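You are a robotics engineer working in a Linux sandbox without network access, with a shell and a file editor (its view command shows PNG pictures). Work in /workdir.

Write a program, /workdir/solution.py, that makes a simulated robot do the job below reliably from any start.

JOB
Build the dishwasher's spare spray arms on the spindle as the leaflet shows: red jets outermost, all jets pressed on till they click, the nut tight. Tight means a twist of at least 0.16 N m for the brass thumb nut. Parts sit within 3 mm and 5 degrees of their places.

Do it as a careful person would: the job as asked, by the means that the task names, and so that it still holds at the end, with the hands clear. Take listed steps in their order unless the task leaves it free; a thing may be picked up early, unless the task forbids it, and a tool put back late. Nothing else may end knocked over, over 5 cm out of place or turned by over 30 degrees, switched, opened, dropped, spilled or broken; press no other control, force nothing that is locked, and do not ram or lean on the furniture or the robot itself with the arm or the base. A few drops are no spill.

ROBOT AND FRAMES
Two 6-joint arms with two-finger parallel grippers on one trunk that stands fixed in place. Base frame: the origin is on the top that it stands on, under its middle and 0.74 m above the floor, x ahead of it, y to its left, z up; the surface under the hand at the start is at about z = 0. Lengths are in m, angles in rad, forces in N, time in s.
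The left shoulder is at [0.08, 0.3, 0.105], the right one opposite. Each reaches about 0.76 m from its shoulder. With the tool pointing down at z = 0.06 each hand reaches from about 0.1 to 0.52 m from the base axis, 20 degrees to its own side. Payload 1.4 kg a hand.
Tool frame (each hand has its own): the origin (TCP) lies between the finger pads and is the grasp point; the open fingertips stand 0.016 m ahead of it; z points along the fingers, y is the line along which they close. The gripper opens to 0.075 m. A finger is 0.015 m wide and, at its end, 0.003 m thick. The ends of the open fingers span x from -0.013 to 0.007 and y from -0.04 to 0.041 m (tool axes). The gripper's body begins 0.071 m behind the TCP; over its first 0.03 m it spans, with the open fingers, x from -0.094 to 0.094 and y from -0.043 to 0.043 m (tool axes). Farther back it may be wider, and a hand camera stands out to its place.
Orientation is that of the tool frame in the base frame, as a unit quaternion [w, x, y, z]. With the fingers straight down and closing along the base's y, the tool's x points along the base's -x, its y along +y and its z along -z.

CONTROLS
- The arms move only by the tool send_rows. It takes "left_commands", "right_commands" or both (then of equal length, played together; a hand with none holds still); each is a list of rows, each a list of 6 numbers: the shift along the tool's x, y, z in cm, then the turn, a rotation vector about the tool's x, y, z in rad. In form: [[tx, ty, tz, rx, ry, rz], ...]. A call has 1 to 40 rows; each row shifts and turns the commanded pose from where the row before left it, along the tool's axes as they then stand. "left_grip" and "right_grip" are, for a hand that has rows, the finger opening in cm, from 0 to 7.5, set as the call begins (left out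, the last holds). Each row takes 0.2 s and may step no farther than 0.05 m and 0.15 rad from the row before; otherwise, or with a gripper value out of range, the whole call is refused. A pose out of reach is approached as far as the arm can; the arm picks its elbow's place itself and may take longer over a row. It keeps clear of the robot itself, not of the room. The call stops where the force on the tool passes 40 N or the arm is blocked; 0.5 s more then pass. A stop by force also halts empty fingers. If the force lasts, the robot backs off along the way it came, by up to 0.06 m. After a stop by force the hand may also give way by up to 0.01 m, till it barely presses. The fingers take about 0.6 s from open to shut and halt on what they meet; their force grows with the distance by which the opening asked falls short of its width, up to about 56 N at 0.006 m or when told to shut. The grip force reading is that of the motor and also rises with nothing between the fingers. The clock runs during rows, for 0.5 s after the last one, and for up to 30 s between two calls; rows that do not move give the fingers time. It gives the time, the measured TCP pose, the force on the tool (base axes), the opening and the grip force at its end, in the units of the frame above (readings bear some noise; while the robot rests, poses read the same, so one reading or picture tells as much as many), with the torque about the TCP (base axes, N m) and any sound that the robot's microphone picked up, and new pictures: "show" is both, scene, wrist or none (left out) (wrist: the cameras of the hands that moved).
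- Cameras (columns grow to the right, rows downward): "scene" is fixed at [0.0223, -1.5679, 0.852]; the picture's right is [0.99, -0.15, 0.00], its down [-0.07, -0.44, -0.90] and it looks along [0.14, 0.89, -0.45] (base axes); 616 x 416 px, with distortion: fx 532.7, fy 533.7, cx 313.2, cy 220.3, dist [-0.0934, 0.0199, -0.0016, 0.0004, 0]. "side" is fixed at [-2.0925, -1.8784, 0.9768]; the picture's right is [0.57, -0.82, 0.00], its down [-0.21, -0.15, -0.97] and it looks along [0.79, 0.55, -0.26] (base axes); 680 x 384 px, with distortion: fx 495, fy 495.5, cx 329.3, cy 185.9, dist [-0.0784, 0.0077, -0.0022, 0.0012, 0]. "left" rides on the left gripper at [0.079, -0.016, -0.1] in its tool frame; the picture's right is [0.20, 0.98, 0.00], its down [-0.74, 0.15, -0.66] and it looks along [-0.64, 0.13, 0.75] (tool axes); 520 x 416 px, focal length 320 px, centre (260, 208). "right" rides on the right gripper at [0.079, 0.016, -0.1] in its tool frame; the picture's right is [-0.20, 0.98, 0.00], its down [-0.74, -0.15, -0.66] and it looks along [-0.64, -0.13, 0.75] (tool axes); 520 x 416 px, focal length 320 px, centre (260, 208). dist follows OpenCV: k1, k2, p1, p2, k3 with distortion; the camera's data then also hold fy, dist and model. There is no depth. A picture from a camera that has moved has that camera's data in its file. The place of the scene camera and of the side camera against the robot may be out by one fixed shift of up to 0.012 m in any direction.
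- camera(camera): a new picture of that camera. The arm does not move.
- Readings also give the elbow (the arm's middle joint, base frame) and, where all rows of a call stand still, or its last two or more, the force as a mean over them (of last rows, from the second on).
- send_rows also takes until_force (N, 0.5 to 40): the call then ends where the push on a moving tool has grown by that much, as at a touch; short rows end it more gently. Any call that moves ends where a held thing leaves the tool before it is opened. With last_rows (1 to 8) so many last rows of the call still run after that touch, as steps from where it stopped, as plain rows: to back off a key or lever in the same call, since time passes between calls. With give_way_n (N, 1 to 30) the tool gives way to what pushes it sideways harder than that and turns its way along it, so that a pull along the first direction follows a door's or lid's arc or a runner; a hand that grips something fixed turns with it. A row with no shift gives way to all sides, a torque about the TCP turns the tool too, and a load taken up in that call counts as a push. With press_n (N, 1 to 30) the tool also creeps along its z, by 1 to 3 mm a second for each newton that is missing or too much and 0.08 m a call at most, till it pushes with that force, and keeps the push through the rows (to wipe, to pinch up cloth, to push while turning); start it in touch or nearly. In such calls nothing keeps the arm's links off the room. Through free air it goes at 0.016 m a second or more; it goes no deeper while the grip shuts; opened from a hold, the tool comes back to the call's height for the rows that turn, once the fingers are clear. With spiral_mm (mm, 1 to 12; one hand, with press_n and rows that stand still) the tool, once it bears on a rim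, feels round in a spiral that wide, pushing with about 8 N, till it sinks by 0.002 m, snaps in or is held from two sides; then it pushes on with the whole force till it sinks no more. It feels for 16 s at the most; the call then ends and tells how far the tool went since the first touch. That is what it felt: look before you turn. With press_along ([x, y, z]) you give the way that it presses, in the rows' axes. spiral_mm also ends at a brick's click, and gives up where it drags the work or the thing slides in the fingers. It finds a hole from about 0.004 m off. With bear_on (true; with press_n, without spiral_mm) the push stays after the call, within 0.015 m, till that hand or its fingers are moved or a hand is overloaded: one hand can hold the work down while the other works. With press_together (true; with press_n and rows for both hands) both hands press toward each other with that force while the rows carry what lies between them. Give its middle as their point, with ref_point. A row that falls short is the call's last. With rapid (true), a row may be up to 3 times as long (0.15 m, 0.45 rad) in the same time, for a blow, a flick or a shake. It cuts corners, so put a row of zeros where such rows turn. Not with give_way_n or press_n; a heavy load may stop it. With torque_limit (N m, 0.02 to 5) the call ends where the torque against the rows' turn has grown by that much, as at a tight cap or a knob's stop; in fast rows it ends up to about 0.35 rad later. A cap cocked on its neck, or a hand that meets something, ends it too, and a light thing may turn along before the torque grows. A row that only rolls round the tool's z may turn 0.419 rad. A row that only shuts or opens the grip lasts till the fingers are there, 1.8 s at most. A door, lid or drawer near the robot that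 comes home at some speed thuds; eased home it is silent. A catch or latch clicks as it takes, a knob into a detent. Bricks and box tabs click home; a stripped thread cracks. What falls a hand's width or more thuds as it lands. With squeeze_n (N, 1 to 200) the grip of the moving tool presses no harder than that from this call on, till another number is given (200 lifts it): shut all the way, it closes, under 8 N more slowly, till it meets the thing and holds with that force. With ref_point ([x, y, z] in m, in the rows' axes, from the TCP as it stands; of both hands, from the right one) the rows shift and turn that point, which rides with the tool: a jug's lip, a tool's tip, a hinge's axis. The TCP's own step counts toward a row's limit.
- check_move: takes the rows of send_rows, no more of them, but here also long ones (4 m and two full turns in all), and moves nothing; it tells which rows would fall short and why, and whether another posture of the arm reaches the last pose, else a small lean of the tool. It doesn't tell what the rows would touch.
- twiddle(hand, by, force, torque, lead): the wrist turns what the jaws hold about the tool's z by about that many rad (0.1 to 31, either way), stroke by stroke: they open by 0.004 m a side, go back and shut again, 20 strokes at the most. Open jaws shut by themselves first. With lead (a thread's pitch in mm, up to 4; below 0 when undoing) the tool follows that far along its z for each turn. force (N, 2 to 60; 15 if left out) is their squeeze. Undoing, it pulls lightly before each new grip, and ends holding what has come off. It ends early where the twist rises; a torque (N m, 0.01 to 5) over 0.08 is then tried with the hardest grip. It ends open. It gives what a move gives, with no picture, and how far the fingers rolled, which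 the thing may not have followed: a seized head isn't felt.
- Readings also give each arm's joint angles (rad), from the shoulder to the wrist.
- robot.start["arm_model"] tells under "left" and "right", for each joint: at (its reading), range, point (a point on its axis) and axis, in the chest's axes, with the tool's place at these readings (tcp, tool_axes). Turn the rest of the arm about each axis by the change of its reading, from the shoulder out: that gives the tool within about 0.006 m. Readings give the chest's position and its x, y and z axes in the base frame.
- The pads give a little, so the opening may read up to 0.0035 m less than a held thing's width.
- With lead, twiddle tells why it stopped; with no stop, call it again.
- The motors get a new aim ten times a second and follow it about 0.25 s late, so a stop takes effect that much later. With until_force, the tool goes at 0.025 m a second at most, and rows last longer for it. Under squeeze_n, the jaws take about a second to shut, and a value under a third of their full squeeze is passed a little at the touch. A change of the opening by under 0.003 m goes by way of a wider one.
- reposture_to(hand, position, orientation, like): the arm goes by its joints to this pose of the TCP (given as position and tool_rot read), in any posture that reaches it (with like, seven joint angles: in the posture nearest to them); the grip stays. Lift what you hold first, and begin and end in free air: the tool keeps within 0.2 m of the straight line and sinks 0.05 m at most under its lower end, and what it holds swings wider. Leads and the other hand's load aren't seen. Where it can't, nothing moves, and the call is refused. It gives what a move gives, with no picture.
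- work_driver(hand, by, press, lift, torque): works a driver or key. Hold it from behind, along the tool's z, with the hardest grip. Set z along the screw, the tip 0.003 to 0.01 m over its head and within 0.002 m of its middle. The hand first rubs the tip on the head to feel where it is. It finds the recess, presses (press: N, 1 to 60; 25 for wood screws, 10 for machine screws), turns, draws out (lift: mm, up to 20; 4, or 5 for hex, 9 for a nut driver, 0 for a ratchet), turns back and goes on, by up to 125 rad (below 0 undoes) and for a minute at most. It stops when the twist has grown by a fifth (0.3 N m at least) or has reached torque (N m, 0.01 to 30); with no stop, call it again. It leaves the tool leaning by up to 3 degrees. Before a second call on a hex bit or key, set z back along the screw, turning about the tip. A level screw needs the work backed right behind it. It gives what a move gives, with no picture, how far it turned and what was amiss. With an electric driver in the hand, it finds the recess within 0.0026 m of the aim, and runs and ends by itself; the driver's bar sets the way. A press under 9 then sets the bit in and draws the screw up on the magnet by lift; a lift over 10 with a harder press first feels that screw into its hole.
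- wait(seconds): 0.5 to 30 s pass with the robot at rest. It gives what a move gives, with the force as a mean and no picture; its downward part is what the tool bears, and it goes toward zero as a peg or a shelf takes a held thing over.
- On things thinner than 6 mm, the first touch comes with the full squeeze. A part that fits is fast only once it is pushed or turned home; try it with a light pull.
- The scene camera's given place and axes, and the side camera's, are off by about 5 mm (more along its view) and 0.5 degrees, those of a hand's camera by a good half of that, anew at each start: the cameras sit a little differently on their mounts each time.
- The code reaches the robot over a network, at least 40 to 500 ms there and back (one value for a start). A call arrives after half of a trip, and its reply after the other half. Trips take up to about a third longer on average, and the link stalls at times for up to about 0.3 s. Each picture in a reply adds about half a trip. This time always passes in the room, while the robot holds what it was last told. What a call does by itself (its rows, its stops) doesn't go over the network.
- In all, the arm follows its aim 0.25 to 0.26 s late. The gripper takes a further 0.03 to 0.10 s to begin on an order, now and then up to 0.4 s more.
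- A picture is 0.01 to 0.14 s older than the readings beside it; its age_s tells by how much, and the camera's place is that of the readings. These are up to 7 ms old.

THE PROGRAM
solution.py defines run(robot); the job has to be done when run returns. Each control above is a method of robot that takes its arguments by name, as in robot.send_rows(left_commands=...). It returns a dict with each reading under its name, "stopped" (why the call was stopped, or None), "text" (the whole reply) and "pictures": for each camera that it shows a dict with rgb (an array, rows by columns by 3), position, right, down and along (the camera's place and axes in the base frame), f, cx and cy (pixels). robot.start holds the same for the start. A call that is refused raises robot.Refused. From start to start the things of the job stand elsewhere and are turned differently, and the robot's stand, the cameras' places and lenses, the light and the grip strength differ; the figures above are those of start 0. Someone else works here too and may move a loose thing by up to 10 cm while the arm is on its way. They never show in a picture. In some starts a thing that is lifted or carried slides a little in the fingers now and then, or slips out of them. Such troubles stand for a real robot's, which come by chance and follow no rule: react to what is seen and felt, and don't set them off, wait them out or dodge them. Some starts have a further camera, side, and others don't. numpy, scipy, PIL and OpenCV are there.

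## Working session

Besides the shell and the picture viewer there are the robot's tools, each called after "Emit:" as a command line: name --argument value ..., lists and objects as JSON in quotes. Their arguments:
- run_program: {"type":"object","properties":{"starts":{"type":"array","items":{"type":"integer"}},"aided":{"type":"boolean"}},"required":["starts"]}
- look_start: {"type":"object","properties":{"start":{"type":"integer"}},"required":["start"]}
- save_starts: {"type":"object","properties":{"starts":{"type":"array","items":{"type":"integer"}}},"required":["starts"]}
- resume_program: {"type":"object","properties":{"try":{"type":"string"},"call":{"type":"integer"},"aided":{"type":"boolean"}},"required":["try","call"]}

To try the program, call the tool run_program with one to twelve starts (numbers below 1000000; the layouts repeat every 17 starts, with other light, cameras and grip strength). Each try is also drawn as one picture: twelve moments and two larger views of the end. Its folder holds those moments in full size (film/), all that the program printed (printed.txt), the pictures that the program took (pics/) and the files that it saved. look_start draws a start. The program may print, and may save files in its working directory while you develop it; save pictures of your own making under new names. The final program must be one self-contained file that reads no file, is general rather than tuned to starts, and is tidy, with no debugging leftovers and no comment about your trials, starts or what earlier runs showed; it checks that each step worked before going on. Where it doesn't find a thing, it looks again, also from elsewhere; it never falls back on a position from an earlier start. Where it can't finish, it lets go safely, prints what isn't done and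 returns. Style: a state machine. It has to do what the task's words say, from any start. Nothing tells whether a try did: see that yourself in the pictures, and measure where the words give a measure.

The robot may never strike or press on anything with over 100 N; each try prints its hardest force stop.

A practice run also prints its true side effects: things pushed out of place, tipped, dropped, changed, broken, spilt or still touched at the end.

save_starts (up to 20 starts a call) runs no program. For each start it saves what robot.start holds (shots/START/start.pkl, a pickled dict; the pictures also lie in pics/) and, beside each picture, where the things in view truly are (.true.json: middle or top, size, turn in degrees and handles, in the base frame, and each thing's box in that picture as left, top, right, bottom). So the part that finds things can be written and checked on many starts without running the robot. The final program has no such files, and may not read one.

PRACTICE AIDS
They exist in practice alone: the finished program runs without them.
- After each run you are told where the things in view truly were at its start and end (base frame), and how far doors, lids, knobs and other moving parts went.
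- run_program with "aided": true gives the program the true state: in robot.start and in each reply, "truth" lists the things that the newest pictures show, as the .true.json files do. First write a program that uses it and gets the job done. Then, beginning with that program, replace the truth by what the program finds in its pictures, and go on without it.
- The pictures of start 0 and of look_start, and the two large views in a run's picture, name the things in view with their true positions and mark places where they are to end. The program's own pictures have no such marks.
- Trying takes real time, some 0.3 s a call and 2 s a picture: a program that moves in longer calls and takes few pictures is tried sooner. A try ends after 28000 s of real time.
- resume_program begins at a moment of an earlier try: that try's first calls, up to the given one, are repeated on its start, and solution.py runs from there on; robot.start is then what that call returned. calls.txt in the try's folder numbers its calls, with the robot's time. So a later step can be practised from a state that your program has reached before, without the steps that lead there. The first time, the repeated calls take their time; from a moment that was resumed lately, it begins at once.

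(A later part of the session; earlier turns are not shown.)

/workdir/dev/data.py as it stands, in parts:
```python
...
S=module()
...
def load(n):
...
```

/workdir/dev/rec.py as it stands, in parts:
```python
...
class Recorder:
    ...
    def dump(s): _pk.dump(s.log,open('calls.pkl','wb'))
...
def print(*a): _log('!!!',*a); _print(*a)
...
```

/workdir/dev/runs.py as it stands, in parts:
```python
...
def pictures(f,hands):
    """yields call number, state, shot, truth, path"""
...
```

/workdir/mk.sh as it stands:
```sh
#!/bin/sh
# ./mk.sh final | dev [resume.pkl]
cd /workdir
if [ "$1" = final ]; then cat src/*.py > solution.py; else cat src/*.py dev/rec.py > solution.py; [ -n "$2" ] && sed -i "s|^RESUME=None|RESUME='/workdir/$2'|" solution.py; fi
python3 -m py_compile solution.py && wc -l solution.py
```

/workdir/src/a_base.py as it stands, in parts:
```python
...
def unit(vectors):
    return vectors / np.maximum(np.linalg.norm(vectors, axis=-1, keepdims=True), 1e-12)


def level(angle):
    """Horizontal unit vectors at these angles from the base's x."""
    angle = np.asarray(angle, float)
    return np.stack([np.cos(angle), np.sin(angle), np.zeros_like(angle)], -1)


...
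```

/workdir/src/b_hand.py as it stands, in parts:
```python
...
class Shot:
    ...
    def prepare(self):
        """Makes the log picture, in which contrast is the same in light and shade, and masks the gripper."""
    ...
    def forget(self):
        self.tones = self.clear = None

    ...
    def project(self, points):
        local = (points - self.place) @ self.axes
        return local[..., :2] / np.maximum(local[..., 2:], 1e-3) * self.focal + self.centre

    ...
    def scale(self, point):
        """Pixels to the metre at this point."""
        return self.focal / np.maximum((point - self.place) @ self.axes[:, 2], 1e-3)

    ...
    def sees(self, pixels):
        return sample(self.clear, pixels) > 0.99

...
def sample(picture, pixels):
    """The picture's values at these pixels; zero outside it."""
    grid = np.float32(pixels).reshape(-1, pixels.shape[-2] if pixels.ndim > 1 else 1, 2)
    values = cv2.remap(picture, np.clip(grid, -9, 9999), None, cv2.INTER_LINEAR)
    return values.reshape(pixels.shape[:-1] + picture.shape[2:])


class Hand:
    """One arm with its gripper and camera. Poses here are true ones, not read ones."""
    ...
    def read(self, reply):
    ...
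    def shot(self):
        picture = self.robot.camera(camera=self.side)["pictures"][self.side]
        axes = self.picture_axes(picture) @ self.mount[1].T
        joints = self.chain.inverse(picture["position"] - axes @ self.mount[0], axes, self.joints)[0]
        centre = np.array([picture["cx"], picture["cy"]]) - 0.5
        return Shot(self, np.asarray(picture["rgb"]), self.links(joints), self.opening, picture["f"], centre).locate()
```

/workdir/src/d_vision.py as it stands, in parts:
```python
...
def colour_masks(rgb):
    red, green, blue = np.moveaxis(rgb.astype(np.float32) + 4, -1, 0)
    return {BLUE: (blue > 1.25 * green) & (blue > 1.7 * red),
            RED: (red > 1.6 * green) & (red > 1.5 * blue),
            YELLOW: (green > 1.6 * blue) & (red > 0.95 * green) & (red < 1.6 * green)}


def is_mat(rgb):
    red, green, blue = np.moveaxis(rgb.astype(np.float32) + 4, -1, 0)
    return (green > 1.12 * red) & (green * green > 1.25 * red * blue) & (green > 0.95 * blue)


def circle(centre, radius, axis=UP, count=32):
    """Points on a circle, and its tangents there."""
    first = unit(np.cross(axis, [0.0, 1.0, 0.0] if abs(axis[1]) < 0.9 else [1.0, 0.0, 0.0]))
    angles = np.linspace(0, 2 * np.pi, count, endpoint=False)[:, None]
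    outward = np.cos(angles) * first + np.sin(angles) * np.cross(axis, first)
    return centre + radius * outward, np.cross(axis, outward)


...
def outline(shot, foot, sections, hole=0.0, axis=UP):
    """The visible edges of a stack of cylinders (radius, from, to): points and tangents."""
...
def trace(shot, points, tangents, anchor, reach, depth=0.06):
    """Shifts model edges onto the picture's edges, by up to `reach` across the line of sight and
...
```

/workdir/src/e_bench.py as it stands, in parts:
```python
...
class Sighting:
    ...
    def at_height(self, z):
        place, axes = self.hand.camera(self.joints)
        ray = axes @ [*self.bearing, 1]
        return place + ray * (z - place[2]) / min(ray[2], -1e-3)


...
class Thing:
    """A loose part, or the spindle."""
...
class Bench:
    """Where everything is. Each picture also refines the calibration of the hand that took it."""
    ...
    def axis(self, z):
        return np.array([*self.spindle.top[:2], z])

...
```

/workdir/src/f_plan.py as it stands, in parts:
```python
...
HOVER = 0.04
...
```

```bash
cd /workdir && ./mk.sh dev && cat dev/data.py && cat dev/ev_hover.py && cat > dev/fallen_data.py <<'EOF'
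"""builds /tmp/fallen.pkl-like data: for exp runs, calibration by offline survey"""
import sys; sys.path.insert(0,'dev')
from runs import *
class R: pass
def survey(f):
    log=pickle.load(open(f+'/calls.pkl','rb')); r=R(); r.start=log[0][2]
    hands=[S.Hand(r,s) for s in ('right','left')]; b=S.Bench(hands)
    P=list(pictures(f,hands)); b.survey([p[2] for p in P[:38]])
    return hands,b,P
if __name__=='__main__':
    for f in sys.argv[1:]:
        hands,b,P=survey(f); pickle.dump(dict(err=[h.error for h in hands],sp=b.spindle.top,mat=b.mat),open(f+'/cal.pkl','wb'))
        print(f,b.spindle.top,b.mat,len(P))
EOF
python3 dev/fallen_data.py runs/034_start33 runs/034_start55 runs/034_start59 runs/034_start51
```

```text
2278 solution.py
import sys,glob,pickle,os,importlib.util
os.environ.setdefault('OMP_NUM_THREADS','1')
sys.path.insert(0,'dev')
import numpy as np,cv2
from mont import mont
np.set_printoptions(precision=2,suppress=True,linewidth=220)
def module():
    src=''.join(open(f).read() for f in sorted(glob.glob('src/*.py'))); name=f'/tmp/sol_{os.getpid()}.py'; open(name,'w').write(src)
    spec=importlib.util.spec_from_file_location('sol',name); m=importlib.util.module_from_spec(spec); sys.modules['sol']=m; spec.loader.exec_module(m); return m
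S=module()
KIND={'slide ring':'ring','wide wash arm':'wide','spacer bush':'bush','thin rinse arm':'thin','brass thumb nut':'nut','wash jet':'blue','drive jet':'red','rinse jet':'yellow'}
class Fake:
    class Refused(Exception): pass
    def __init__(s,st): s.start=st
def folder(n): return (glob.glob(f'runs/023_start{n}')+glob.glob(f'runs/024_start{n}'))[0]
def truth(n):
    log=pickle.load(open(folder(n%17)+'/calls.pkl','rb')); T={}
    for _,_,d in log:
        for t in d.get('truth',[]):
            k=[k for k in T if k[0]==t['name'] and np.hypot(k[1]-t['centre'][0],k[2]-t['centre'][1])<.012]
            if k: del T[k[0]]
            T[(t['name'],*t['centre'][:2])]=t
    T=list(T.values()); tag=[t for t in T if t['name']=='push pin']; y=tag[0]['centre'][1]-.385; X={'rack tag':.474,'top rail':.369,'spray face':.269,'shot glass rack':.369}; x=[t['centre'][0]-X[t['name']] for t in T if t['name'] in X][0]
    out=[(KIND[t['name']],np.array(t['centre'][:2]+[t['foot_top_z'][1]]),np.radians(t['yaw']),t['tilt']) for t in T if t['name'] in KIND]
    return out+[('spindle',np.array([.3887+x,-.0602+y,.009]),0,0)]
def load(n):
    f=folder(n); log=pickle.load(open(f+'/calls.pkl','rb')); sh=pickle.load(open(f+'/shots.pkl','rb')); fake=Fake(log[0][2])
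    H={s:S.Hand(fake,s) for s in('right','left')}; P=sorted(p for p in glob.glob(f+'/pics/*.png') if '/000_' not in p); assert len(P)==len(sh)
    shots=[]
    for p,(side,q,w,k,_) in zip(P,sh):
        h=H[side]; pic=log[k][2]['pictures'][side]; ax=h.picture_axes(pic)@h.mount[1].T; qr=h.chain.inverse(pic['position']-ax@h.mount[0],ax,q)[0]; e=(qr-q)/np.radians([0.2,0.05,0.03,0.06,0.12,0.07])
        shots.append(S.Shot(h,cv2.imread(p)[...,::-1].copy(),qr+h.bending(qr)-S.PLAY*np.clip(e,-1,1),w,pic['f'],np.array([259.5,207.5])).locate())
    return H,shots
"""in FETCH pictures: is the planned thing, where truth has it, detected?"""
import sys; sys.path.insert(0,'dev')
from runs import *
ims=[]; tot=0
for f in sys.argv[1:]:
    j=job_at(f); txt=open(f+'/log.txt').read()
    want={int(m[2]):m[1] for m in re.finditer(r'plan (\w+ \w+(?: (?:arm|jet|nut))?) (?:left|right).*\n.*FETCH\n(?:.*settle.*\n)*.*look #(\d+)',txt)}
    for n,st,s,truth,p in pictures(f,j.hands):
        if n not in want: continue
        kind=[k for k in S.PARTS if k.name==want[n]][0]
        if kind.is_jet: continue
        P,R=s.hand.pose(s.joints); T=[t for t in truth if KN.get(t['name']) is kind and np.linalg.norm(t['centre'][:2]-P[:2])<.03]
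        if not T: continue
        top=np.array(T[0]['centre'][:2]+[T[0]['foot_top_z'][1]]); s.prepare(); tot+=1
        if S.find_round(s,kind,top,True) is None:
            fit,q=S.trace_part(s,kind,top,.003)
            print(f,n,kind.name,'tilt',T[0]['tilt'],'col',S.colour_fits(s,kind,top,.3),S.colour_fits(s,kind,fit,.14),S.top_colour(s,kind,fit),'q %.2f'%q,'bar',S.bar_yaw(s,kind if kind.is_arm else S.THIN,top,np.radians(np.arange(180))))
            ims.append(s.rgb[...,::-1])
print(tot)
if ims: cv2.imwrite('/tmp/m.png',np.hstack(ims[:4]))
runs/034_start33 [0.39 0.04 0.01] [[ 0.21 -0.31]
 [ 0.52  0.39]] 114
runs/034_start55 [0.39 0.04 0.01] [[ 0.21 -0.31]
 [ 0.52  0.38]] 114
runs/034_start59 [ 0.39 -0.16  0.01] [[ 0.22 -0.5 ]
 [ 0.52  0.19]] 106
runs/034_start51 [ 0.34 -0.11  0.01] [[ 0.17 -0.46]
 [ 0.47  0.23]] 78
```

```bash
cd /workdir && cat >> dev/fallen_data.py <<'EOF'
def load(f):
    log=pickle.load(open(f+'/calls.pkl','rb')); r=R(); r.start=log[0][2]; c=pickle.load(open(f+'/cal.pkl','rb'))
    hands=[S.Hand(r,s) for s in ('right','left')]; b=S.Bench(hands)
    for h,e in zip(hands,c['err']): h.error=e
    b.spindle=S.Thing(S.SPINDLE,c['sp']); b.things=[b.spindle]; b.mat=c['mat']
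    return hands,b,list(pictures(f,hands))
def crop(s,c,half=.03,size=128):
    px=s.project(np.array(c)); w=int(2*half*s.scale(np.array(c)))
    return cv2.resize(cv2.getRectSubPix(s.rgb,(w,w),tuple(px.tolist())),(size,size),interpolation=cv2.INTER_CUBIC)[...,::-1].copy()
def sheet(ims,cols,path='/tmp/m.png'):
    ims=list(ims)
    while len(ims)%cols: ims.append(0*ims[0])
    cv2.imwrite(path,np.vstack([np.hstack(ims[i:i+cols]) for i in range(0,len(ims),cols)]))
EOF
python3 - <<'EOF'
import sys; sys.path.insert(0,'dev')
from fallen_data import *
ims=[]
for f in ['runs/034_start33','runs/034_start55']:
    hands,b,P=load(f)
    txt=open(f+'/log.txt').read(); L={int(m[2]):m[3] for m in re.finditer(r'(VIEW|HOVER) #(\d+) (\w+ \w+(?: (?:arm|jet|nut))?) believed',txt)}
    for n,st,s,truth,p in P:
        if n not in L: continue
        for t in truth:
            if t['name'] in KN and KN[t['name']].name==L[n] and (t['tilt']>20 or KN[t['name']] is S.NUT):
                im=crop(s,t['centre'],.025,140); cv2.putText(im,'%d t%d'%(n,t['tilt']),(2,12),0,.4,(0,255,255),1); ims.append(im)
print(len(ims)); sheet(ims,10)
EOF
```

```text
84
```

View /tmp/m.png

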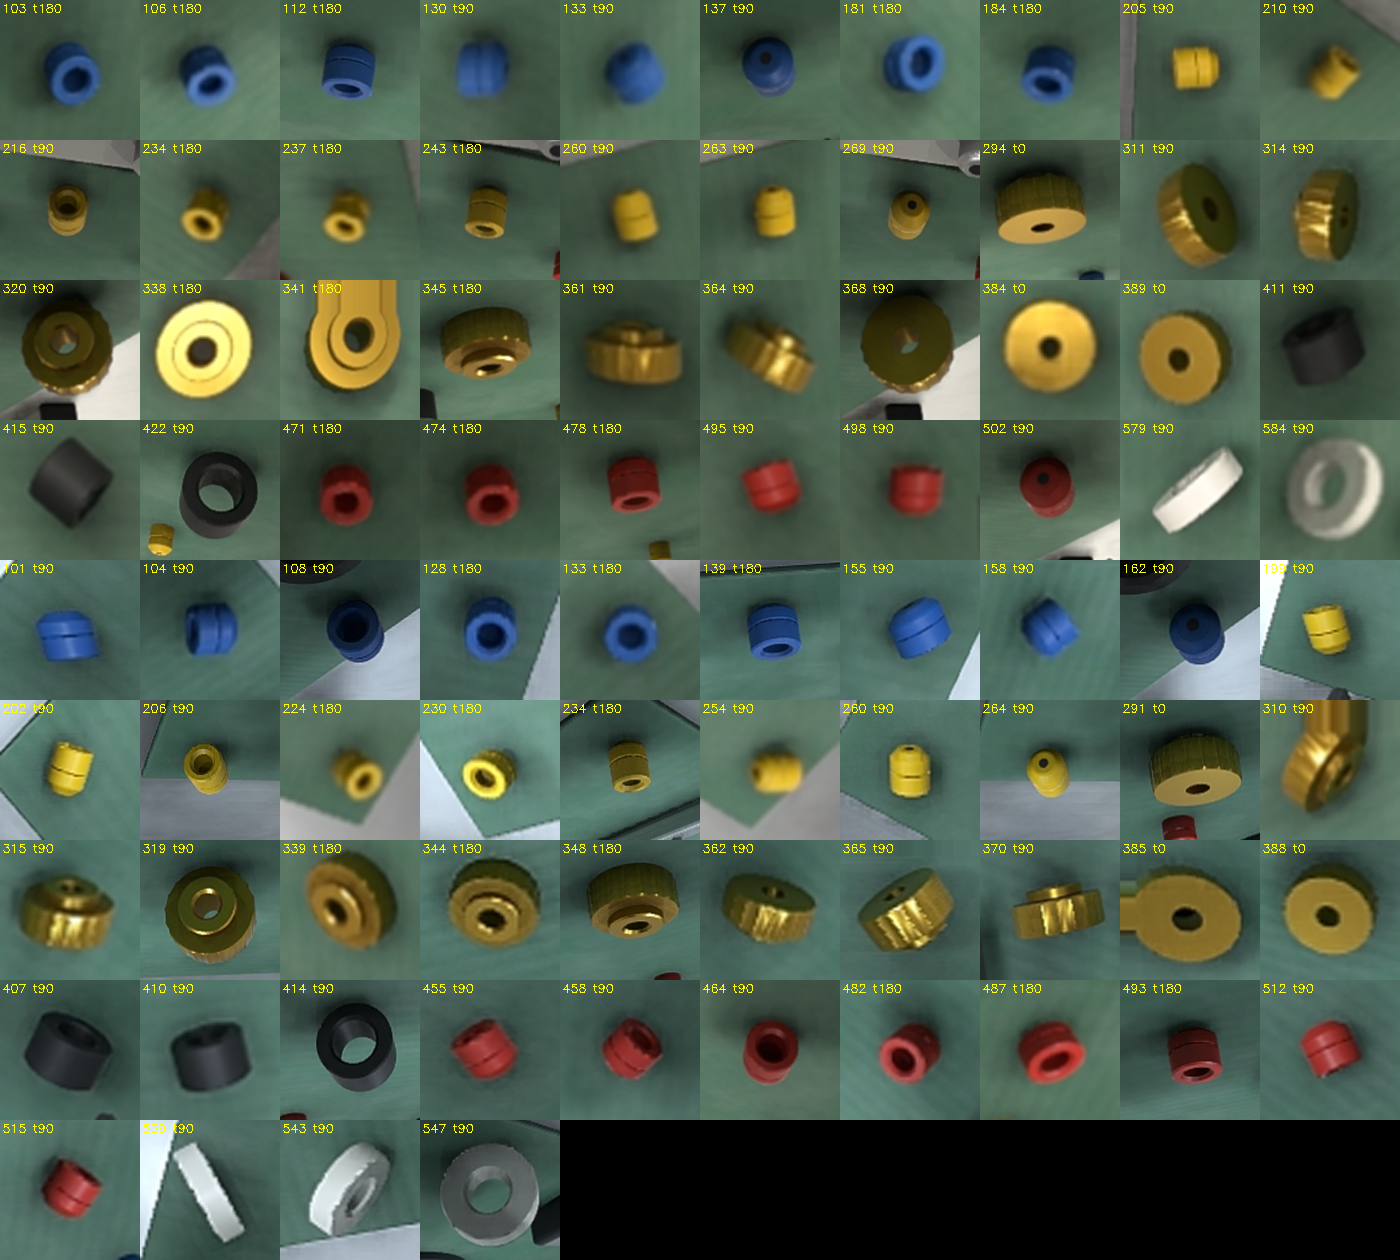

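```bash
cd /workdir && cat > dev/fallen_set.py <<'EOF'
"""list of (run, n, shot, kind, centre, axis) with signed axes"""
import sys; sys.path.insert(0,'dev')
from fallen_data import *
def samples(runs=('33','55','59','51')):
    out=[]
    for r in runs:
        f='runs/034_start'+r; hands,b,P=load(f); txt=open(f+'/log.txt').read()
        L={int(m[2]):(m[3],float(m[4]),m[1]) for m in re.finditer(r'(VIEW|HOVER) #(\d+) (\w+ \w+(?: (?:arm|jet|nut))?) believed yaw (-?\d+)',txt)}
        T={int(m[1]):eval(m[2]) for m in re.finditer(r'(?:VIEW|HOVER) #(\d+) .*? believed yaw -?\d+ (.*)',txt)}
        last={}; sign={}
        for n,st,s,truth,p in P:
            if n not in L or T[n] is None: continue
            name,yaw,what=L[n]; t=T[n]; k=KN[t['name']]
            if t['tilt']<30: ax=S.UP; last[k]=-1
            elif t['tilt']>150: ax=-S.UP; last[k]=1
            else:
                ax=S.level(np.radians(t['yaw']+90)); ax=ax*np.sign(ax@S.level(np.radians(yaw)))*last[k]
            if t['foot_top_z'][0]>.01: continue
            out.append((r,n,what,s,k,np.array(t['centre']),ax,b))
    return out
EOF
cat > /tmp/t1.py <<'EOF'
import sys; sys.path.insert(0,'dev')
from fallen_set import *
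import time
BORE={S.BLUE:.0047,S.RED:.0047,S.YELLOW:.0033}
def edges(shot,kind,centre,axis):
    foot=centre-axis*kind.height/2
    p,t=S.outline(shot,foot,kind.sections,kind.hole,axis)
    if (shot.place-foot)@axis<0:
        a,b=S.circle(foot,BORE.get(kind,kind.hole),axis,24); p,t=np.vstack([p,a]),np.vstack([t,b])
    return p,t
AX=np.vstack([S.UP,-S.UP,S.level(np.radians(np.arange(0,360,15)))])
ok=0;tot=0;t0=time.time(); ims=[]
for r,n,what,s,k,c,ax,b in samples():
    s.prepare(); px=s.project(c)
    if not s.sees(px): continue
    Q=[]
    for a in AX:
        cen=s.at_height(px,S.MAT+(k.height/2 if a[2] else k.radius)); Q.append(S.trace(s,*edges(s,k,cen,a),cen,.003,.03)[1])
    Q=np.array(Q); d=AX@ax; good=d>.9; best=Q.argmax(); tot+=1; ok+=good[best]
    print(r,n,what,k.name[:8],ax,'scale %.0f'%s.scale(c),'true %.2f other %.2f'%(Q[good].max(),Q[d<.7].max()),'' if good[best] else 'WRONG %s'%AX[best],'err %.0f'%np.degrees(np.arccos(min(d[best],1))))
    s.forget()
print(ok,tot,time.time()-t0)
EOF
python3 /tmp/t1.py | cut -c1-130
```

```text
33 85 HOVER blue was [0. 0. 1.] scale 2181 true 0.75 other 0.59  err 0
33 103 VIEW blue was [-0. -0. -1.] scale 1380 true 0.79 other 0.60  err 0
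33 106 VIEW blue was [-0. -0. -1.] scale 924 true 0.72 other 0.68  err 0
33 112 HOVER blue was [-0. -0. -1.] scale 2218 true 0.74 other 0.69  err 0
33 130 VIEW blue was [-0.87 -0.48  0.  ] scale 1033 true 0.68 other 0.62  err 1
33 133 VIEW blue was [-0.87 -0.48  0.  ] scale 836 true 0.69 other 0.61  err 1
33 137 HOVER blue was [-0.87 -0.48  0.  ] scale 2236 true 0.71 other 0.65  err 1
33 153 VIEW blue was [0. 0. 1.] scale 1420 true 0.61 other 0.63 WRONG [-0.5  -0.87  0.  ] err 90
33 158 VIEW blue was [0. 0. 1.] scale 903 true 0.70 other 0.71 WRONG [0.5  0.87 0.  ] err 90
33 162 HOVER blue was [0. 0. 1.] scale 2220 true 0.73 other 0.62  err 0
33 181 VIEW blue was [-0. -0. -1.] scale 1080 true 0.76 other 0.65  err 0
33 184 VIEW blue was [-0. -0. -1.] scale 1121 true 0.72 other 0.62  err 0
33 190 HOVER yellow r [0. 0. 1.] scale 2198 true 0.84 other 0.70  err 0
33 205 VIEW yellow r [ 0.99  0.12 -0.  ] scale 1220 true 0.74 other 0.69  err 8
33 210 VIEW yellow r [ 0.99  0.12 -0.  ] scale 929 true 0.66 other 0.68 WRONG [-0.97  0.26  0.  ] err 158
33 216 HOVER yellow r [ 0.99  0.12 -0.  ] scale 2207 true 0.75 other 0.75  err 8
33 234 VIEW yellow r [-0. -0. -1.] scale 1030 true 0.79 other 0.74  err 0
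33 237 VIEW yellow r [-0. -0. -1.] scale 934 true 0.81 other 0.67  err 0
33 243 HOVER yellow r [-0. -0. -1.] scale 2199 true 0.73 other 0.72  err 0
33 260 VIEW yellow r [-1.  0.  0.] scale 1021 true 0.67 other 0.57  err 0
33 263 VIEW yellow r [-1.  0.  0.] scale 1385 true 0.69 other 0.60  err 0
33 269 HOVER yellow r [-1.  0.  0.] scale 2213 true 0.83 other 0.72  err 0
33 287 VIEW yellow r [0. 0. 1.] scale 995 true 0.66 other 0.79 WRONG [-0. -0. -1.] err 180
33 290 VIEW yellow r [0. 0. 1.] scale 887 true 0.79 other 0.76  err 0
33 294 HOVER brass th [0. 0. 1.] scale 2233 true 0.62 other 0.48  err 0
33 311 VIEW brass th [-0.69  0.72 -0.  ] scale 1025 true 0.79 other 0.58  err 1
33 314 VIEW brass th [-0.69  0.72 -0.  ] scale 876 true 0.77 other 0.63  err 1
33 320 HOVER brass th [-0.69  0.72 -0.  ] scale 2146 true 0.81 other 0.79  err 1
33 338 VIEW brass th [-0. -0. -1.] scale 1307 true 0.78 other 0.86 WRONG [0. 0. 1.] err 180
33 341 VIEW brass th [-0. -0. -1.] scale 1900 true 0.79 other 0.81 WRONG [0. 0. 1.] err 180
33 345 HOVER brass th [-0. -0. -1.] scale 2204 true 0.76 other 0.53  err 0
33 361 VIEW brass th [ 0.71 -0.71 -0.  ] scale 1086 true 0.66 other 0.54  err 0
33 364 VIEW brass th [ 0.71 -0.71 -0.  ] scale 928 true 0.71 other 0.60  err 0
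33 368 HOVER brass th [ 0.71 -0.71 -0.  ] scale 2147 true 0.76 other 0.55  err 0
33 384 VIEW brass th [0. 0. 1.] scale 901 true 0.84 other 0.63  err 0
33 389 VIEW brass th [0. 0. 1.] scale 922 true 0.92 other 0.57  err 0
33 395 HOVER spacer b [0. 0. 1.] scale 2235 true 0.84 other 0.84  err 0
33 411 VIEW spacer b [-0.71  0.71 -0.  ] scale 1129 true 0.69 other 0.69  err 0
33 415 VIEW spacer b [-0.71  0.71 -0.  ] scale 1164 true 0.73 other 0.73 WRONG [ 0.71 -0.71  0.  ] err 180
33 422 HOVER spacer b [-0.71  0.71 -0.  ] scale 2233 true 0.85 other 0.85 WRONG [ 0.71 -0.71  0.  ] err 180
33 439 VIEW spacer b [0. 0. 1.] scale 1276 true 0.72 other 0.72  err 0
33 445 VIEW spacer b [0. 0. 1.] scale 1070 true 0.83 other 0.83  err 0
33 452 HOVER red driv [0. 0. 1.] scale 2250 true 0.79 other 0.62  err 0
33 471 VIEW red driv [-0. -0. -1.] scale 1366 true 0.71 other 0.58  err 0
33 474 VIEW red driv [-0. -0. -1.] scale 1277 true 0.74 other 0.59  err 0
33 478 HOVER red driv [-0. -0. -1.] scale 2232 true 0.67 other 0.63  err 0
33 495 VIEW red driv [ 0.71 -0.71 -0.  ] scale 1106 true 0.70 other 0.66  err 0
33 498 VIEW red driv [ 0.71 -0.71 -0.  ] scale 953 true 0.72 other 0.69  err 0
33 502 HOVER red driv [ 0.71 -0.71 -0.  ] scale 2147 true 0.69 other 0.69 WRONG [-0.71  0.71  0.  ] err 180
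33 519 VIEW red driv [0. 0. 1.] scale 1274 true 0.69 other 0.72 WRONG [-0. -0. -1.] err 180
33 525 VIEW red driv [0. 0. 1.] scale 1063 true 0.65 other 0.68 WRONG [-0. -0. -1.] err 180
33 530 HOVER slide ri [0. 0. 1.] scale 1931 true 0.86 other 0.85  err 0
33 551 VIEW slide ri [0. 0. 1.] scale 1018 true 0.94 other 0.94 WRONG [-0. -0. -1.] err 180
33 555 VIEW slide ri [0. 0. 1.] scale 1038 true 0.77 other 0.76  err 0
33 562 HOVER slide ri [0. 0. 1.] scale 2210 true 0.84 other 0.83  err 0
33 579 VIEW slide ri [0.71 0.71 0.  ] scale 1298 true 0.69 other 0.68  err 0
33 584 VIEW slide ri [0.71 0.71 0.  ] scale 826 true 0.76 other 0.75  err 0
55 85 HOVER blue was [0. 0. 1.] scale 2244 true 0.76 other 0.66  err 0
55 101 VIEW blue was [-0.73  0.68 -0.  ] scale 1177 true 0.69 other 0.67  err 2
55 104 VIEW blue was [-0.73  0.68 -0.  ] scale 1060 true 0.69 other 0.69 WRONG [-0.97  0.26  0.  ] err 28
55 108 HOVER blue was [-0.73  0.68 -0.  ] scale 2244 true 0.78 other 0.69  err 2
55 128 VIEW blue was [-0. -0. -1.] scale 1149 true 0.79 other 0.61  err 0
55 133 VIEW blue was [-0. -0. -1.] scale 1141 true 0.88 other 0.66  err 0
55 139 HOVER blue was [-0. -0. -1.] scale 2253 true 0.75 other 0.69  err 0
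55 155 VIEW blue was [ 0.71 -0.71  0.  ] scale 1876 true 0.62 other 0.69 WRONG [0.71 0.71 0.  ] err 90
55 158 VIEW blue was [ 0.71 -0.71  0.  ] scale 923 true 0.74 other 0.69  err 0
55 162 HOVER blue was [ 0.71 -0.71  0.  ] scale 2213 true 0.71 other 0.73 WRONG [-0.71  0.71  0.  ] err 180
55 178 VIEW blue was [0. 0. 1.] scale 1072 true 0.81 other 0.83 WRONG [-0. -0. -1.] err 180
55 181 VIEW blue was [0. 0. 1.] scale 1883 true 0.69 other 0.81 WRONG [-0. -0. -1.] err 180
55 185 HOVER yellow r [0. 0. 1.] scale 2272 true 0.82 other 0.68  err 0
55 199 VIEW yellow r [ 0.56 -0.83  0.  ] scale 1413 true 0.72 other 0.72  err 4
55 202 VIEW yellow r [ 0.56 -0.83  0.  ] scale 1474 true 0.73 other 0.70  err 11
55 206 HOVER yellow r [ 0.56 -0.83  0.  ] scale 2291 true 0.82 other 0.77  err 4
55 224 VIEW yellow r [-0. -0. -1.] scale 863 true 0.84 other 0.68  err 0
55 230 VIEW yellow r [-0. -0. -1.] scale 1221 true 0.75 other 0.67  err 0
55 234 HOVER yellow r [-0. -0. -1.] scale 2225 true 0.70 other 0.73 WRONG [ 0.71 -0.71  0.  ] err 90
55 254 VIEW yellow r [-0.52  0.86 -0.  ] scale 935 true 0.68 other 0.63  err 16
55 260 VIEW yellow r [-0.52  0.86 -0.  ] scale 1197 true 0.71 other 0.75 WRONG [-0.87 -0.5   0.  ] err 89
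55 264 HOVER yellow r [-0.52  0.86 -0.  ] scale 2310 true 0.83 other 0.72  err 1
55 283 VIEW yellow r [0. 0. 1.] scale 1176 true 0.79 other 0.85 WRONG [-0. -0. -1.] err 180
55 287 VIEW yellow r [0. 0. 1.] scale 1254 true 0.88 other 0.88 WRONG [-0. -0. -1.] err 180
55 291 HOVER brass th [0. 0. 1.] scale 2181 true 0.86 other 0.60  err 0
55 310 VIEW brass th [ 0.5  -0.87 -0.  ] scale 1115 true 0.66 other 0.57  err 0
55 315 VIEW brass th [ 0.5  -0.87 -0.  ] scale 917 true 0.79 other 0.70  err 0
55 319 HOVER brass th [ 0.5  -0.87 -0.  ] scale 2319 true 0.83 other 0.73  err 0
55 339 VIEW brass th [-0. -0. -1.] scale 1058 true 0.79 other 0.71  err 0
55 344 VIEW brass th [-0. -0. -1.] scale 873 true 0.80 other 0.73  err 0
55 348 HOVER brass th [-0. -0. -1.] scale 2240 true 0.77 other 0.56  err 0
55 362 VIEW brass th [-0.5   0.87 -0.  ] scale 1013 true 0.84 other 0.57  err 0
55 365 VIEW brass th [-0.5   0.87 -0.  ] scale 1215 true 0.78 other 0.57  err 0
55 370 HOVER brass th [-0.5   0.87 -0.  ] scale 1879 true 0.69 other 0.68  err 0
55 385 VIEW brass th [0. 0. 1.] scale 1187 true 0.85 other 0.52  err 0
55 388 VIEW brass th [0. 0. 1.] scale 948 true 0.93 other 0.58  err 0
55 392 HOVER spacer b [0. 0. 1.] scale 2255 true 0.84 other 0.84 WRONG [-0. -0. -1.] err 180
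55 407 VIEW spacer b [ 0.26 -0.97  0.  ] scale 1214 true 0.81 other 0.81 WRONG [-0.26  0.97  0.  ] err 180
55 410 VIEW spacer b [ 0.26 -0.97  0.  ] scale 896 true 0.75 other 0.75 WRONG [-0.26  0.97  0.  ] err 180
55 414 HOVER spacer b [ 0.26 -0.97  0.  ] scale 2251 true 0.87 other 0.87  err 0
55 431 VIEW spacer b [0. 0. 1.] scale 1139 true 0.82 other 0.82  err 0
55 434 VIEW spacer b [0. 0. 1.] scale 884 true 0.83 other 0.83  err 0
55 438 HOVER red driv [0. 0. 1.] scale 2244 true 0.83 other 0.62  err 0
55 455 VIEW red driv [ 0.87 -0.5  -0.  ] scale 1019 true 0.71 other 0.66  err 0
55 458 VIEW red driv [ 0.87 -0.5  -0.  ] scale 1293 true 0.73 other 0.67  err 0
55 464 HOVER red driv [ 0.87 -0.5  -0.  ] scale 2256 true 0.73 other 0.63  err 0
55 482 VIEW red driv [-0. -0. -1.] scale 1187 true 0.77 other 0.67  err 0
55 487 VIEW red driv [-0. -0. -1.] scale 1243 true 0.75 other 0.60  err 0
55 493 HOVER red driv [-0. -0. -1.] scale 2208 true 0.73 other 0.74 WRONG [ 0.97 -0.26  0.  ] err 90
55 512 VIEW red driv [ 0.84 -0.54 -0.  ] scale 1221 true 0.71 other 0.68  err 3
55 515 VIEW red driv [ 0.84 -0.54 -0.  ] scale 1008 true 0.74 other 0.70  err 12
55 521 HOVER slide ri [0. 0. 1.] scale 2238 true 0.80 other 0.79  err 0
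55 539 VIEW slide ri [-0.71 -0.71 -0.  ] scale 1094 true 0.89 other 0.88  err 0
55 543 VIEW slide ri [-0.71 -0.71 -0.  ] scale 1121 true 0.73 other 0.73  err 0
55 547 HOVER slide ri [-0.71 -0.71 -0.  ] scale 2229 true 0.81 other 0.81 WRONG [0.71 0.71 0.  ] err 180
55 563 VIEW slide ri [0. 0. 1.] scale 1323 true 0.87 other 0.87  err 0
55 566 VIEW slide ri [0. 0. 1.] scale 1273 true 0.95 other 0.96 WRONG [-0. -0. -1.] err 180
59 87 HOVER blue was [0. 0. 1.] scale 2310 true 0.66 other 0.58  err 0
59 106 VIEW blue was [-0. -0. -1.] scale 1044 true 0.85 other 0.58  err 0
59 109 VIEW blue was [-0. -0. -1.] scale 810 true 0.70 other 0.65  err 0
59 116 HOVER blue was [-0. -0. -1.] scale 2237 true 0.67 other 0.62  err 0
59 135 VIEW blue was [-0.87 -0.5   0.  ] scale 1343 true 0.49 other 0.53 WRONG [-0. -0. -1.] err 90
59 138 VIEW blue was [-0.87 -0.5   0.  ] scale 1230 true 0.64 other 0.60  err 0
59 142 HOVER blue was [-0.87 -0.5   0.  ] scale 2267 true 0.66 other 0.62  err 0
59 159 VIEW blue was [0. 0. 1.] scale 1248 true 0.59 other 0.64 WRONG [-0. -0. -1.] err 180
59 162 VIEW blue was [0. 0. 1.] scale 1355 true 0.61 other 0.61  err 0
59 170 HOVER blue was [0. 0. 1.] scale 2228 true 0.78 other 0.61  err 0
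59 187 VIEW blue was [ 0.89  0.45 -0.  ] scale 1050 true 0.69 other 0.65  err 3
59 192 VIEW blue was [ 0.89  0.45 -0.  ] scale 1380 true 0.53 other 0.53 WRONG [-0. -0. -1.] err 90
59 199 HOVER yellow r [0. 0. 1.] scale 2238 true 0.71 other 0.63  err 0
59 251 VIEW yellow r [-0. -0. -1.] scale 922 true 0.83 other 0.67  err 0
59 254 VIEW yellow r [-0. -0. -1.] scale 935 true 0.73 other 0.64  err 0
59 261 HOVER yellow r [-0. -0. -1.] scale 2229 true 0.67 other 0.69 WRONG [0. 0. 1.] err 180
59 314 VIEW yellow r [0. 0. 1.] scale 878 true 0.74 other 0.77 WRONG [-0. -0. -1.] err 180
59 319 VIEW yellow r [0. 0. 1.] scale 826 true 0.58 other 0.65 WRONG [-0.97  0.26  0.  ] err 90
59 323 HOVER brass th [0. 0. 1.] scale 2241 true 0.76 other 0.47  err 0
59 347 VIEW brass th [0. 0. 1.] scale 1004 true 0.81 other 0.50  err 0
59 352 VIEW brass th [0. 0. 1.] scale 1016 true 0.76 other 0.48  err 0
59 360 HOVER brass th [0. 0. 1.] scale 2252 true 0.82 other 0.53  err 0
59 378 VIEW brass th [0.87 0.5  0.  ] scale 1153 true 0.63 other 0.56  err 15
59 383 VIEW brass th [0.87 0.5  0.  ] scale 1272 true 0.62 other 0.55  err 0
59 387 HOVER brass th [0.87 0.5  0.  ] scale 2233 true 0.71 other 0.65  err 0
59 406 VIEW brass th [-0. -0. -1.] scale 1056 true 0.72 other 0.70  err 0
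59 412 VIEW brass th [-0. -0. -1.] scale 1121 true 0.78 other 0.76  err 0
59 416 HOVER brass th [-0. -0. -1.] scale 2251 true 0.72 other 0.49  err 0
59 433 VIEW brass th [-0.87 -0.5  -0.  ] scale 1295 true 0.79 other 0.53  err 0
59 436 VIEW brass th [-0.87 -0.5  -0.  ] scale 1242 true 0.76 other 0.53  err 0
59 441 HOVER spacer b [0. 0. 1.] scale 2270 true 0.69 other 0.69 WRONG [-0. -0. -1.] err 180
59 475 HOVER red driv [0. 0. 1.] scale 2256 true 0.73 other 0.60  err 0
59 494 VIEW red driv [-0. -0. -1.] scale 1218 true 0.79 other 0.62  err 0
59 499 VIEW red driv [-0. -0. -1.] scale 858 true 0.69 other 0.61  err 0
59 506 HOVER red driv [-0. -0. -1.] scale 2218 true 0.67 other 0.67 WRONG [-0.97 -0.26  0.  ] err 90
59 526 VIEW red driv [ 0.72  0.69 -0.  ] scale 1240 true 0.63 other 0.63  err 1
59 531 VIEW red driv [ 0.72  0.69 -0.  ] scale 919 true 0.59 other 0.65 WRONG [-0. -0. -1.] err 90
59 538 HOVER red driv [ 0.72  0.69 -0.  ] scale 1818 true 0.71 other 0.65  err 1
59 557 VIEW red driv [0. 0. 1.] scale 1185 true 0.53 other 0.65 WRONG [-0. -0. -1.] err 180
59 560 VIEW red driv [0. 0. 1.] scale 1026 true 0.67 other 0.68 WRONG [-0. -0. -1.] err 180
51 85 HOVER blue was [0. 0. 1.] scale 2249 true 0.74 other 0.58  err 0
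51 100 VIEW blue was [1. 0. 0.] scale 1190 true 0.65 other 0.58  err 0
51 106 VIEW blue was [1. 0. 0.] scale 849 true 0.66 other 0.56  err 0
51 113 HOVER blue was [1. 0. 0.] scale 2242 true 0.64 other 0.59 WRONG [0.87 0.5  0.  ] err 30
51 131 VIEW blue was [-0. -0. -1.] scale 1128 true 0.78 other 0.57  err 0
51 135 VIEW blue was [-0. -0. -1.] scale 1279 true 0.81 other 0.59  err 0
51 141 HOVER blue was [-0. -0. -1.] scale 2251 true 0.73 other 0.63  err 0
51 156 VIEW blue was [-1.  0.  0.] scale 1433 true 0.60 other 0.45  err 0
51 159 VIEW blue was [-1.  0.  0.] scale 1155 true 0.64 other 0.52  err 0
51 163 HOVER blue was [-1.  0.  0.] scale 2249 true 0.68 other 0.61  err 0
51 180 VIEW blue was [0. 0. 1.] scale 1635 true 0.60 other 0.62 WRONG [-0. -0. -1.] err 180
51 183 VIEW blue was [0. 0. 1.] scale 1321 true 0.66 other 0.70 WRONG [-0. -0. -1.] err 180
51 189 HOVER yellow r [0. 0. 1.] scale 2253 true 0.65 other 0.59  err 0
51 207 VIEW yellow r [ 0.97 -0.26  0.  ] scale 1143 true 0.67 other 0.64  err 15
51 210 VIEW yellow r [ 0.97 -0.26  0.  ] scale 1292 true 0.54 other 0.58 WRONG [0.26 0.97 0.  ] err 90
51 214 HOVER yellow r [ 0.97 -0.26  0.  ] scale 2240 true 0.66 other 0.68 WRONG [-0.97  0.26  0.  ] err 180
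127 170 34.190539836883545
```

```bash
cd /workdir && cat > /tmp/t2.py <<'EOF'
import sys; sys.path.insert(0,'dev')
from fallen_set import *
import time
from scipy import ndimage
BORE={S.BLUE:.0047,S.RED:.0047,S.YELLOW:.0033}
UP=S.UP
def mask_of(rgb,kind):
    m=S.colour_masks(rgb)
    if kind is S.NUT:
        r,g,b=np.moveaxis(rgb.astype(np.float32)+4,-1,0); return (g>1.35*b)&(r>.9*g)&(r<1.7*g)
    if kind is S.BUSH: return (rgb.max(-1)<75)&~S.is_mat(rgb)
    return m[kind]
def profile(kind):
    R,h=kind.radius,kind.height
    if kind.is_jet: return (0,.001,.011,h),(.93*R,R,R,.55*R)
    if kind is S.NUT: return (0,.0049,.005,h),(.0094,.0094,R,R)
    return (0,h),(R,R)
def likeness(kind,axis,cell,blur,N=16):
    t=np.arange(-N,N+1,dtype=np.float32)*cell; x,y,z=t[None,:,None],t[:,None,None],np.arange(-N,N+.1,.5,dtype=np.float32)*cell
    along=x*axis[0]+y*axis[1]+z*axis[2]; out=np.sqrt(np.maximum(x*x+y*y+z*z-along**2,0)); along=along+kind.height/2
    inside=out<np.interp(along,*profile(kind),left=-1,right=-1)
    solid=inside.any(2); first=inside.argmax(2)[...,None]
    a,o=(np.take_along_axis(v,first,2)[...,0] for v in (along,out))
    hole=solid&(o<np.where(a>kind.height/2,kind.hole,BORE.get(kind,kind.hole)))
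    dy,dx=np.gradient(cv2.GaussianBlur(np.where(solid,first[...,0]/2,N).astype(np.float32),(0,0),.7)); n=S.unit(np.dstack([dx,dy,1+0*dx]))
    F=np.dstack([n,1+0*dx])*(solid&~hole)[...,None]
    if HOLE==1: F=np.dstack([F,hole])
    else: F[...,3]+=HOLE*hole
    return np.linalg.qr(cv2.GaussianBlur(F.astype(np.float32),(0,0),blur).reshape(-1,F.shape[2]))[0]
def scores(shot,kind,centre,axes,N=16):
    cell=1.2*np.hypot(kind.radius,kind.height/2)/N
    z=S.unit(centre-shot.place); x=S.unit(np.cross(shot.axes[:,1],z)); view=np.c_[x,np.cross(z,x),z]
    t=np.arange(-N-5,N+6)*cell; rgb=S.sample(shot.rgb,shot.project(centre+t[None,:,None]*view[:,0]+t[:,None,None]*view[:,1]))
    m=mask_of(rgb,kind); lab,_=ndimage.label(ndimage.binary_fill_holes(ndimage.binary_closing(m))); 
    c=np.bincount(lab[N-3:N+13,N-3:N+13].ravel(),minlength=2); c[0]=0; m=lab==c.argmax()
    rgb=rgb.astype(np.float32)
    if MODE==0: Y=rgb.max(2)*m
    elif MODE==1: Y=np.sqrt(rgb.max(2))*m
    elif MODE==2:
        ch={S.BLUE:rgb[...,2]-rgb[...,0],S.RED:rgb[...,0]-rgb[...,1]}.get(kind,rgb[...,0]-rgb[...,2]); Y=np.maximum(ch,0)*m
        if kind is S.BUSH: Y=m*1.
    Y=cv2.GaussianBlur(np.float32(Y),(0,0),.7)
    W=np.lib.stride_tricks.sliding_window_view(Y,(2*N+1,)*2).reshape(121,-1)
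    blur=np.hypot(.7,BL/shot.scale(centre)/cell)
    return np.array([1-((W@likeness(kind,a@view,cell,blur))**2).sum(1).max()/((Y**2).sum()+1e-9) for a in axes])
AX=np.vstack([S.UP,-S.UP,S.level(np.radians(np.arange(0,360,15)))])
D=[d for d in samples() if d[4] is not S.RING]
for MODE,HOLE,BL in [(0,1,.6),(0,.3,.6),(1,1,.6),(1,.55,.6),(2,1,.6),(2,.25,.6)]:
  ok=Counter=__import__('collections').Counter();t0=time.time(); bad=[]
  for r,n,what,s,k,c,ax,b in D:
    s.prepare(); v=s.sees(s.project(c)); s.forget()
    if not v: continue
    Q=scores(s,k,c,AX); d=AX@ax; d=np.abs(d) if k is S.BUSH else d; good=d>.9; best=Q.argmin(); key=('jet' if k.is_jet else k.name[:5],what); ok[key,bool(good[best])]+=1
    if not good[best]: bad.append('%s/%d%s:%.0f(%.3f %.3f)'%(r,n,what[0],np.degrees(np.arccos(min(d[best],1))),Q[best],Q[good].min()))
  print(MODE,HOLE,BL,sorted(ok.items()),'%.0f'%(time.time()-t0)); print('   ',' '.join(bad))
EOF
python3 /tmp/t2.py
```

```text
0 1 0.6 [((('brass', 'HOVER'), False), 3), ((('brass', 'HOVER'), True), 9), ((('brass', 'VIEW'), False), 11), ((('brass', 'VIEW'), True), 13), ((('jet', 'HOVER'), False), 2), ((('jet', 'HOVER'), True), 35), ((('jet', 'VIEW'), False), 12), ((('jet', 'VIEW'), True), 60), ((('space', 'HOVER'), True), 5), ((('space', 'VIEW'), True), 8)] 11
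    33/137H:61(0.053 0.070) 33/158V:180(0.014 0.019) 33/287V:180(0.018 0.018) 33/290V:180(0.017 0.026) 33/311V:90(0.077 0.089) 33/314V:179(0.073 0.091) 33/320H:149(0.060 0.077) 33/341V:90(0.128 0.142) 33/384V:180(0.020 0.026) 33/519V:180(0.021 0.026) 55/283V:180(0.022 0.039) 55/310V:165(0.087 0.100) 55/315V:180(0.075 0.075) 55/319H:150(0.071 0.078) 55/339V:180(0.039 0.063) 55/344V:180(0.050 0.054) 59/159V:180(0.019 0.029) 59/162V:180(0.017 0.019) 59/314V:180(0.015 0.023) 59/319V:180(0.020 0.025) 59/383V:180(0.084 0.089) 59/387H:165(0.056 0.064) 59/406V:180(0.048 0.060) 59/412V:180(0.036 0.040) 59/557V:180(0.013 0.026) 59/560V:180(0.019 0.020) 51/85H:180(0.022 0.025) 51/180V:180(0.022 0.026)
0 0.3 0.6 [((('brass', 'HOVER'), False), 4), ((('brass', 'HOVER'), True), 8), ((('brass', 'VIEW'), False), 6), ((('brass', 'VIEW'), True), 18), ((('jet', 'HOVER'), False), 1), ((('jet', 'HOVER'), True), 36), ((('jet', 'VIEW'), False), 7), ((('jet', 'VIEW'), True), 65), ((('space', 'HOVER'), False), 2), ((('space', 'HOVER'), True), 3), ((('space', 'VIEW'), True), 8)] 10
    33/137H:76(0.057 0.076) 33/290V:90(0.027 0.030) 33/314V:179(0.074 0.091) 33/320H:149(0.077 0.113) 33/341V:180(0.136 0.142) 33/368H:30(0.070 0.070) 33/384V:180(0.020 0.027) 33/422H:90(0.202 0.293) 33/498V:180(0.021 0.026) 55/319H:150(0.080 0.098) 55/339V:180(0.051 0.068) 55/414H:90(0.237 0.352) 55/455V:180(0.023 0.025) 59/159V:90(0.027 0.031) 59/314V:90(0.022 0.026) 59/387H:150(0.078 0.088) 59/406V:180(0.049 0.060) 59/412V:180(0.036 0.041) 59/557V:90(0.028 0.030) 51/135V:180(0.028 0.032)
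1 1 0.6 [((('brass', 'HOVER'), False), 3), ((('brass', 'HOVER'), True), 9), ((('brass', 'VIEW'), False), 8), ((('brass', 'VIEW'), True), 16), ((('jet', 'HOVER'), False), 5), ((('jet', 'HOVER'), True), 32), ((('jet', 'VIEW'), False), 14), ((('jet', 'VIEW'), True), 58), ((('space', 'HOVER'), True), 5), ((('space', 'VIEW'), False), 1), ((('space', 'VIEW'), True), 7)] 11
    33/137H:61(0.043 0.058) 33/158V:180(0.010 0.014) 33/269H:180(0.033 0.035) 33/287V:90(0.021 0.022) 33/290V:180(0.018 0.020) 33/320H:166(0.026 0.028) 33/338V:180(0.022 0.024) 33/341V:180(0.101 0.134) 33/384V:180(0.029 0.030) 33/411V:90(0.053 0.063) 33/502H:180(0.024 0.026) 33/519V:180(0.016 0.021) 55/178V:180(0.012 0.014) 55/260V:179(0.015 0.015) 55/283V:180(0.017 0.027) 55/310V:165(0.069 0.074) 55/319H:150(0.029 0.034) 55/339V:180(0.018 0.028) 55/344V:180(0.029 0.039) 59/142H:180(0.036 0.050) 59/159V:180(0.013 0.020) 59/162V:180(0.013 0.017) 59/314V:90(0.017 0.024) 59/319V:180(0.022 0.029) 59/387H:165(0.028 0.031) 59/406V:180(0.027 0.038) 59/412V:180(0.023 0.029) 59/557V:180(0.008 0.016) 59/560V:180(0.018 0.021) 51/85H:180(0.019 0.022) 51/180V:180(0.015 0.017)
1 0.55 0.6 [((('brass', 'HOVER'), False), 3), ((('brass', 'HOVER'), True), 9), ((('brass', 'VIEW'), False), 6), ((('brass', 'VIEW'), True), 18), ((('jet', 'HOVER'), False), 1), ((('jet', 'HOVER'), True), 36), ((('jet', 'VIEW'), False), 7), ((('jet', 'VIEW'), True), 65), ((('space', 'HOVER'), True), 5), ((('space', 'VIEW'), True), 8)] 10
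    33/137H:76(0.049 0.069) 33/287V:90(0.022 0.022) 33/290V:90(0.020 0.022) 33/320H:151(0.034 0.040) 33/341V:90(0.119 0.135) 33/384V:180(0.029 0.032) 55/319H:150(0.034 0.044) 55/339V:180(0.025 0.034) 55/344V:180(0.039 0.042) 59/109V:90(0.038 0.045) 59/159V:90(0.018 0.023) 59/162V:90(0.020 0.021) 59/314V:90(0.018 0.024) 59/387H:150(0.038 0.041) 59/406V:180(0.030 0.039) 59/412V:180(0.023 0.031) 59/557V:90(0.019 0.019)
2 1 0.6 [((('brass', 'HOVER'), False), 3), ((('brass', 'HOVER'), True), 9), ((('brass', 'VIEW'), False), 10), ((('brass', 'VIEW'), True), 14), ((('jet', 'HOVER'), False), 2), ((('jet', 'HOVER'), True), 35), ((('jet', 'VIEW'), False), 16), ((('jet', 'VIEW'), True), 56), ((('space', 'HOVER'), True), 5), ((('space', 'VIEW'), False), 4), ((('space', 'VIEW'), True), 4)] 10
    33/158V:180(0.015 0.021) 33/287V:180(0.010 0.019) 33/290V:180(0.009 0.030) 33/311V:90(0.068 0.072) 33/314V:179(0.068 0.074) 33/320H:179(0.049 0.064) 33/341V:180(0.127 0.153) 33/384V:180(0.019 0.020) 33/411V:90(0.044 0.057) 33/439V:90(0.037 0.044) 33/445V:90(0.037 0.059) 33/519V:180(0.021 0.028) 33/525V:180(0.021 0.025) 55/178V:180(0.014 0.014) 55/283V:180(0.017 0.051) 55/287V:180(0.011 0.032) 55/315V:180(0.053 0.059) 55/319H:180(0.049 0.064) 55/339V:180(0.029 0.040) 55/344V:180(0.037 0.041) 55/410V:90(0.043 0.053) 59/87H:180(0.025 0.027) 59/159V:180(0.022 0.030) 59/162V:180(0.019 0.024) 59/192V:177(0.025 0.025) 59/314V:180(0.013 0.029) 59/319V:180(0.013 0.030) 59/383V:180(0.074 0.077) 59/387H:180(0.048 0.068) 59/406V:180(0.042 0.046) 59/412V:180(0.028 0.031) 59/557V:180(0.016 0.030) 59/560V:180(0.023 0.030) 51/85H:180(0.019 0.021) 51/180V:180(0.025 0.030)
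2 0.25 0.6 [((('brass', 'HOVER'), False), 3), ((('brass', 'HOVER'), True), 9), ((('brass', 'VIEW'), False), 5), ((('brass', 'VIEW'), True), 19), ((('jet', 'HOVER'), False), 2), ((('jet', 'HOVER'), True), 35), ((('jet', 'VIEW'), False), 23), ((('jet', 'VIEW'), True), 49), ((('space', 'HOVER'), False), 2), ((('space', 'HOVER'), True), 3), ((('space', 'VIEW'), False), 4), ((('space', 'VIEW'), True), 4)] 10
    33/106V:180(0.059 0.065) 33/137H:76(0.071 0.074) 33/184V:180(0.054 0.059) 33/237V:180(0.043 0.049) 33/287V:90(0.018 0.028) 33/290V:90(0.034 0.040) 33/314V:179(0.069 0.075) 33/320H:149(0.055 0.080) 33/341V:180(0.132 0.153) 33/384V:180(0.019 0.020) 33/422H:75(0.088 0.134) 33/439V:90(0.093 0.170) 33/445V:90(0.095 0.178) 33/474V:180(0.055 0.059) 33/498V:180(0.022 0.028) 55/224V:90(0.041 0.044) 55/319H:150(0.058 0.082) 55/339V:180(0.044 0.048) 55/414H:75(0.111 0.139) 55/431V:90(0.141 0.199) 55/434V:90(0.176 0.252) 55/455V:180(0.022 0.032) 55/458V:180(0.033 0.035) 59/106V:180(0.036 0.040) 59/109V:180(0.046 0.094) 59/187V:177(0.025 0.025) 59/192V:177(0.027 0.032) 59/251V:90(0.047 0.052) 59/254V:180(0.037 0.066) 59/314V:90(0.022 0.038) 59/387H:180(0.060 0.072) 59/406V:180(0.042 0.048) 59/499V:90(0.042 0.099) 59/531V:89(0.037 0.051) 59/557V:90(0.031 0.034) 51/113H:180(0.048 0.054) 51/131V:180(0.033 0.052) 51/135V:180(0.032 0.033) 51/210V:180(0.021 0.029)
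```

```bash
cd /workdir && python3 - <<'EOF'
import sys; sys.path.insert(0,'dev')
from fallen_set import *
ims=[]
for r,n,what,s,k,c,ax,b in samples():
    if k.is_jet and s.scale(c)>1370 and abs(ax@S.unit(c-s.place))<.45:
        im=crop(s,c,.014,280); z=S.unit(c-s.place)
        ims.append(im); cv2.putText(im,'%s/%d'%(r,n),(2,12),0,.4,(0,255,255),1)
        w=int(2*.014*s.scale(c)); 
        for p in S.outline(s,c-ax*k.height/2,k.sections,k.hole,ax)[0]:
            q=(s.project(p)-s.project(c))*280/w+139.5; cv2.circle(im,tuple(q.round().astype(int).tolist()),1,(255,255,255),-1)
print(len(ims)); sheet(ims[:15],5)
EOF
```

```text
30
```

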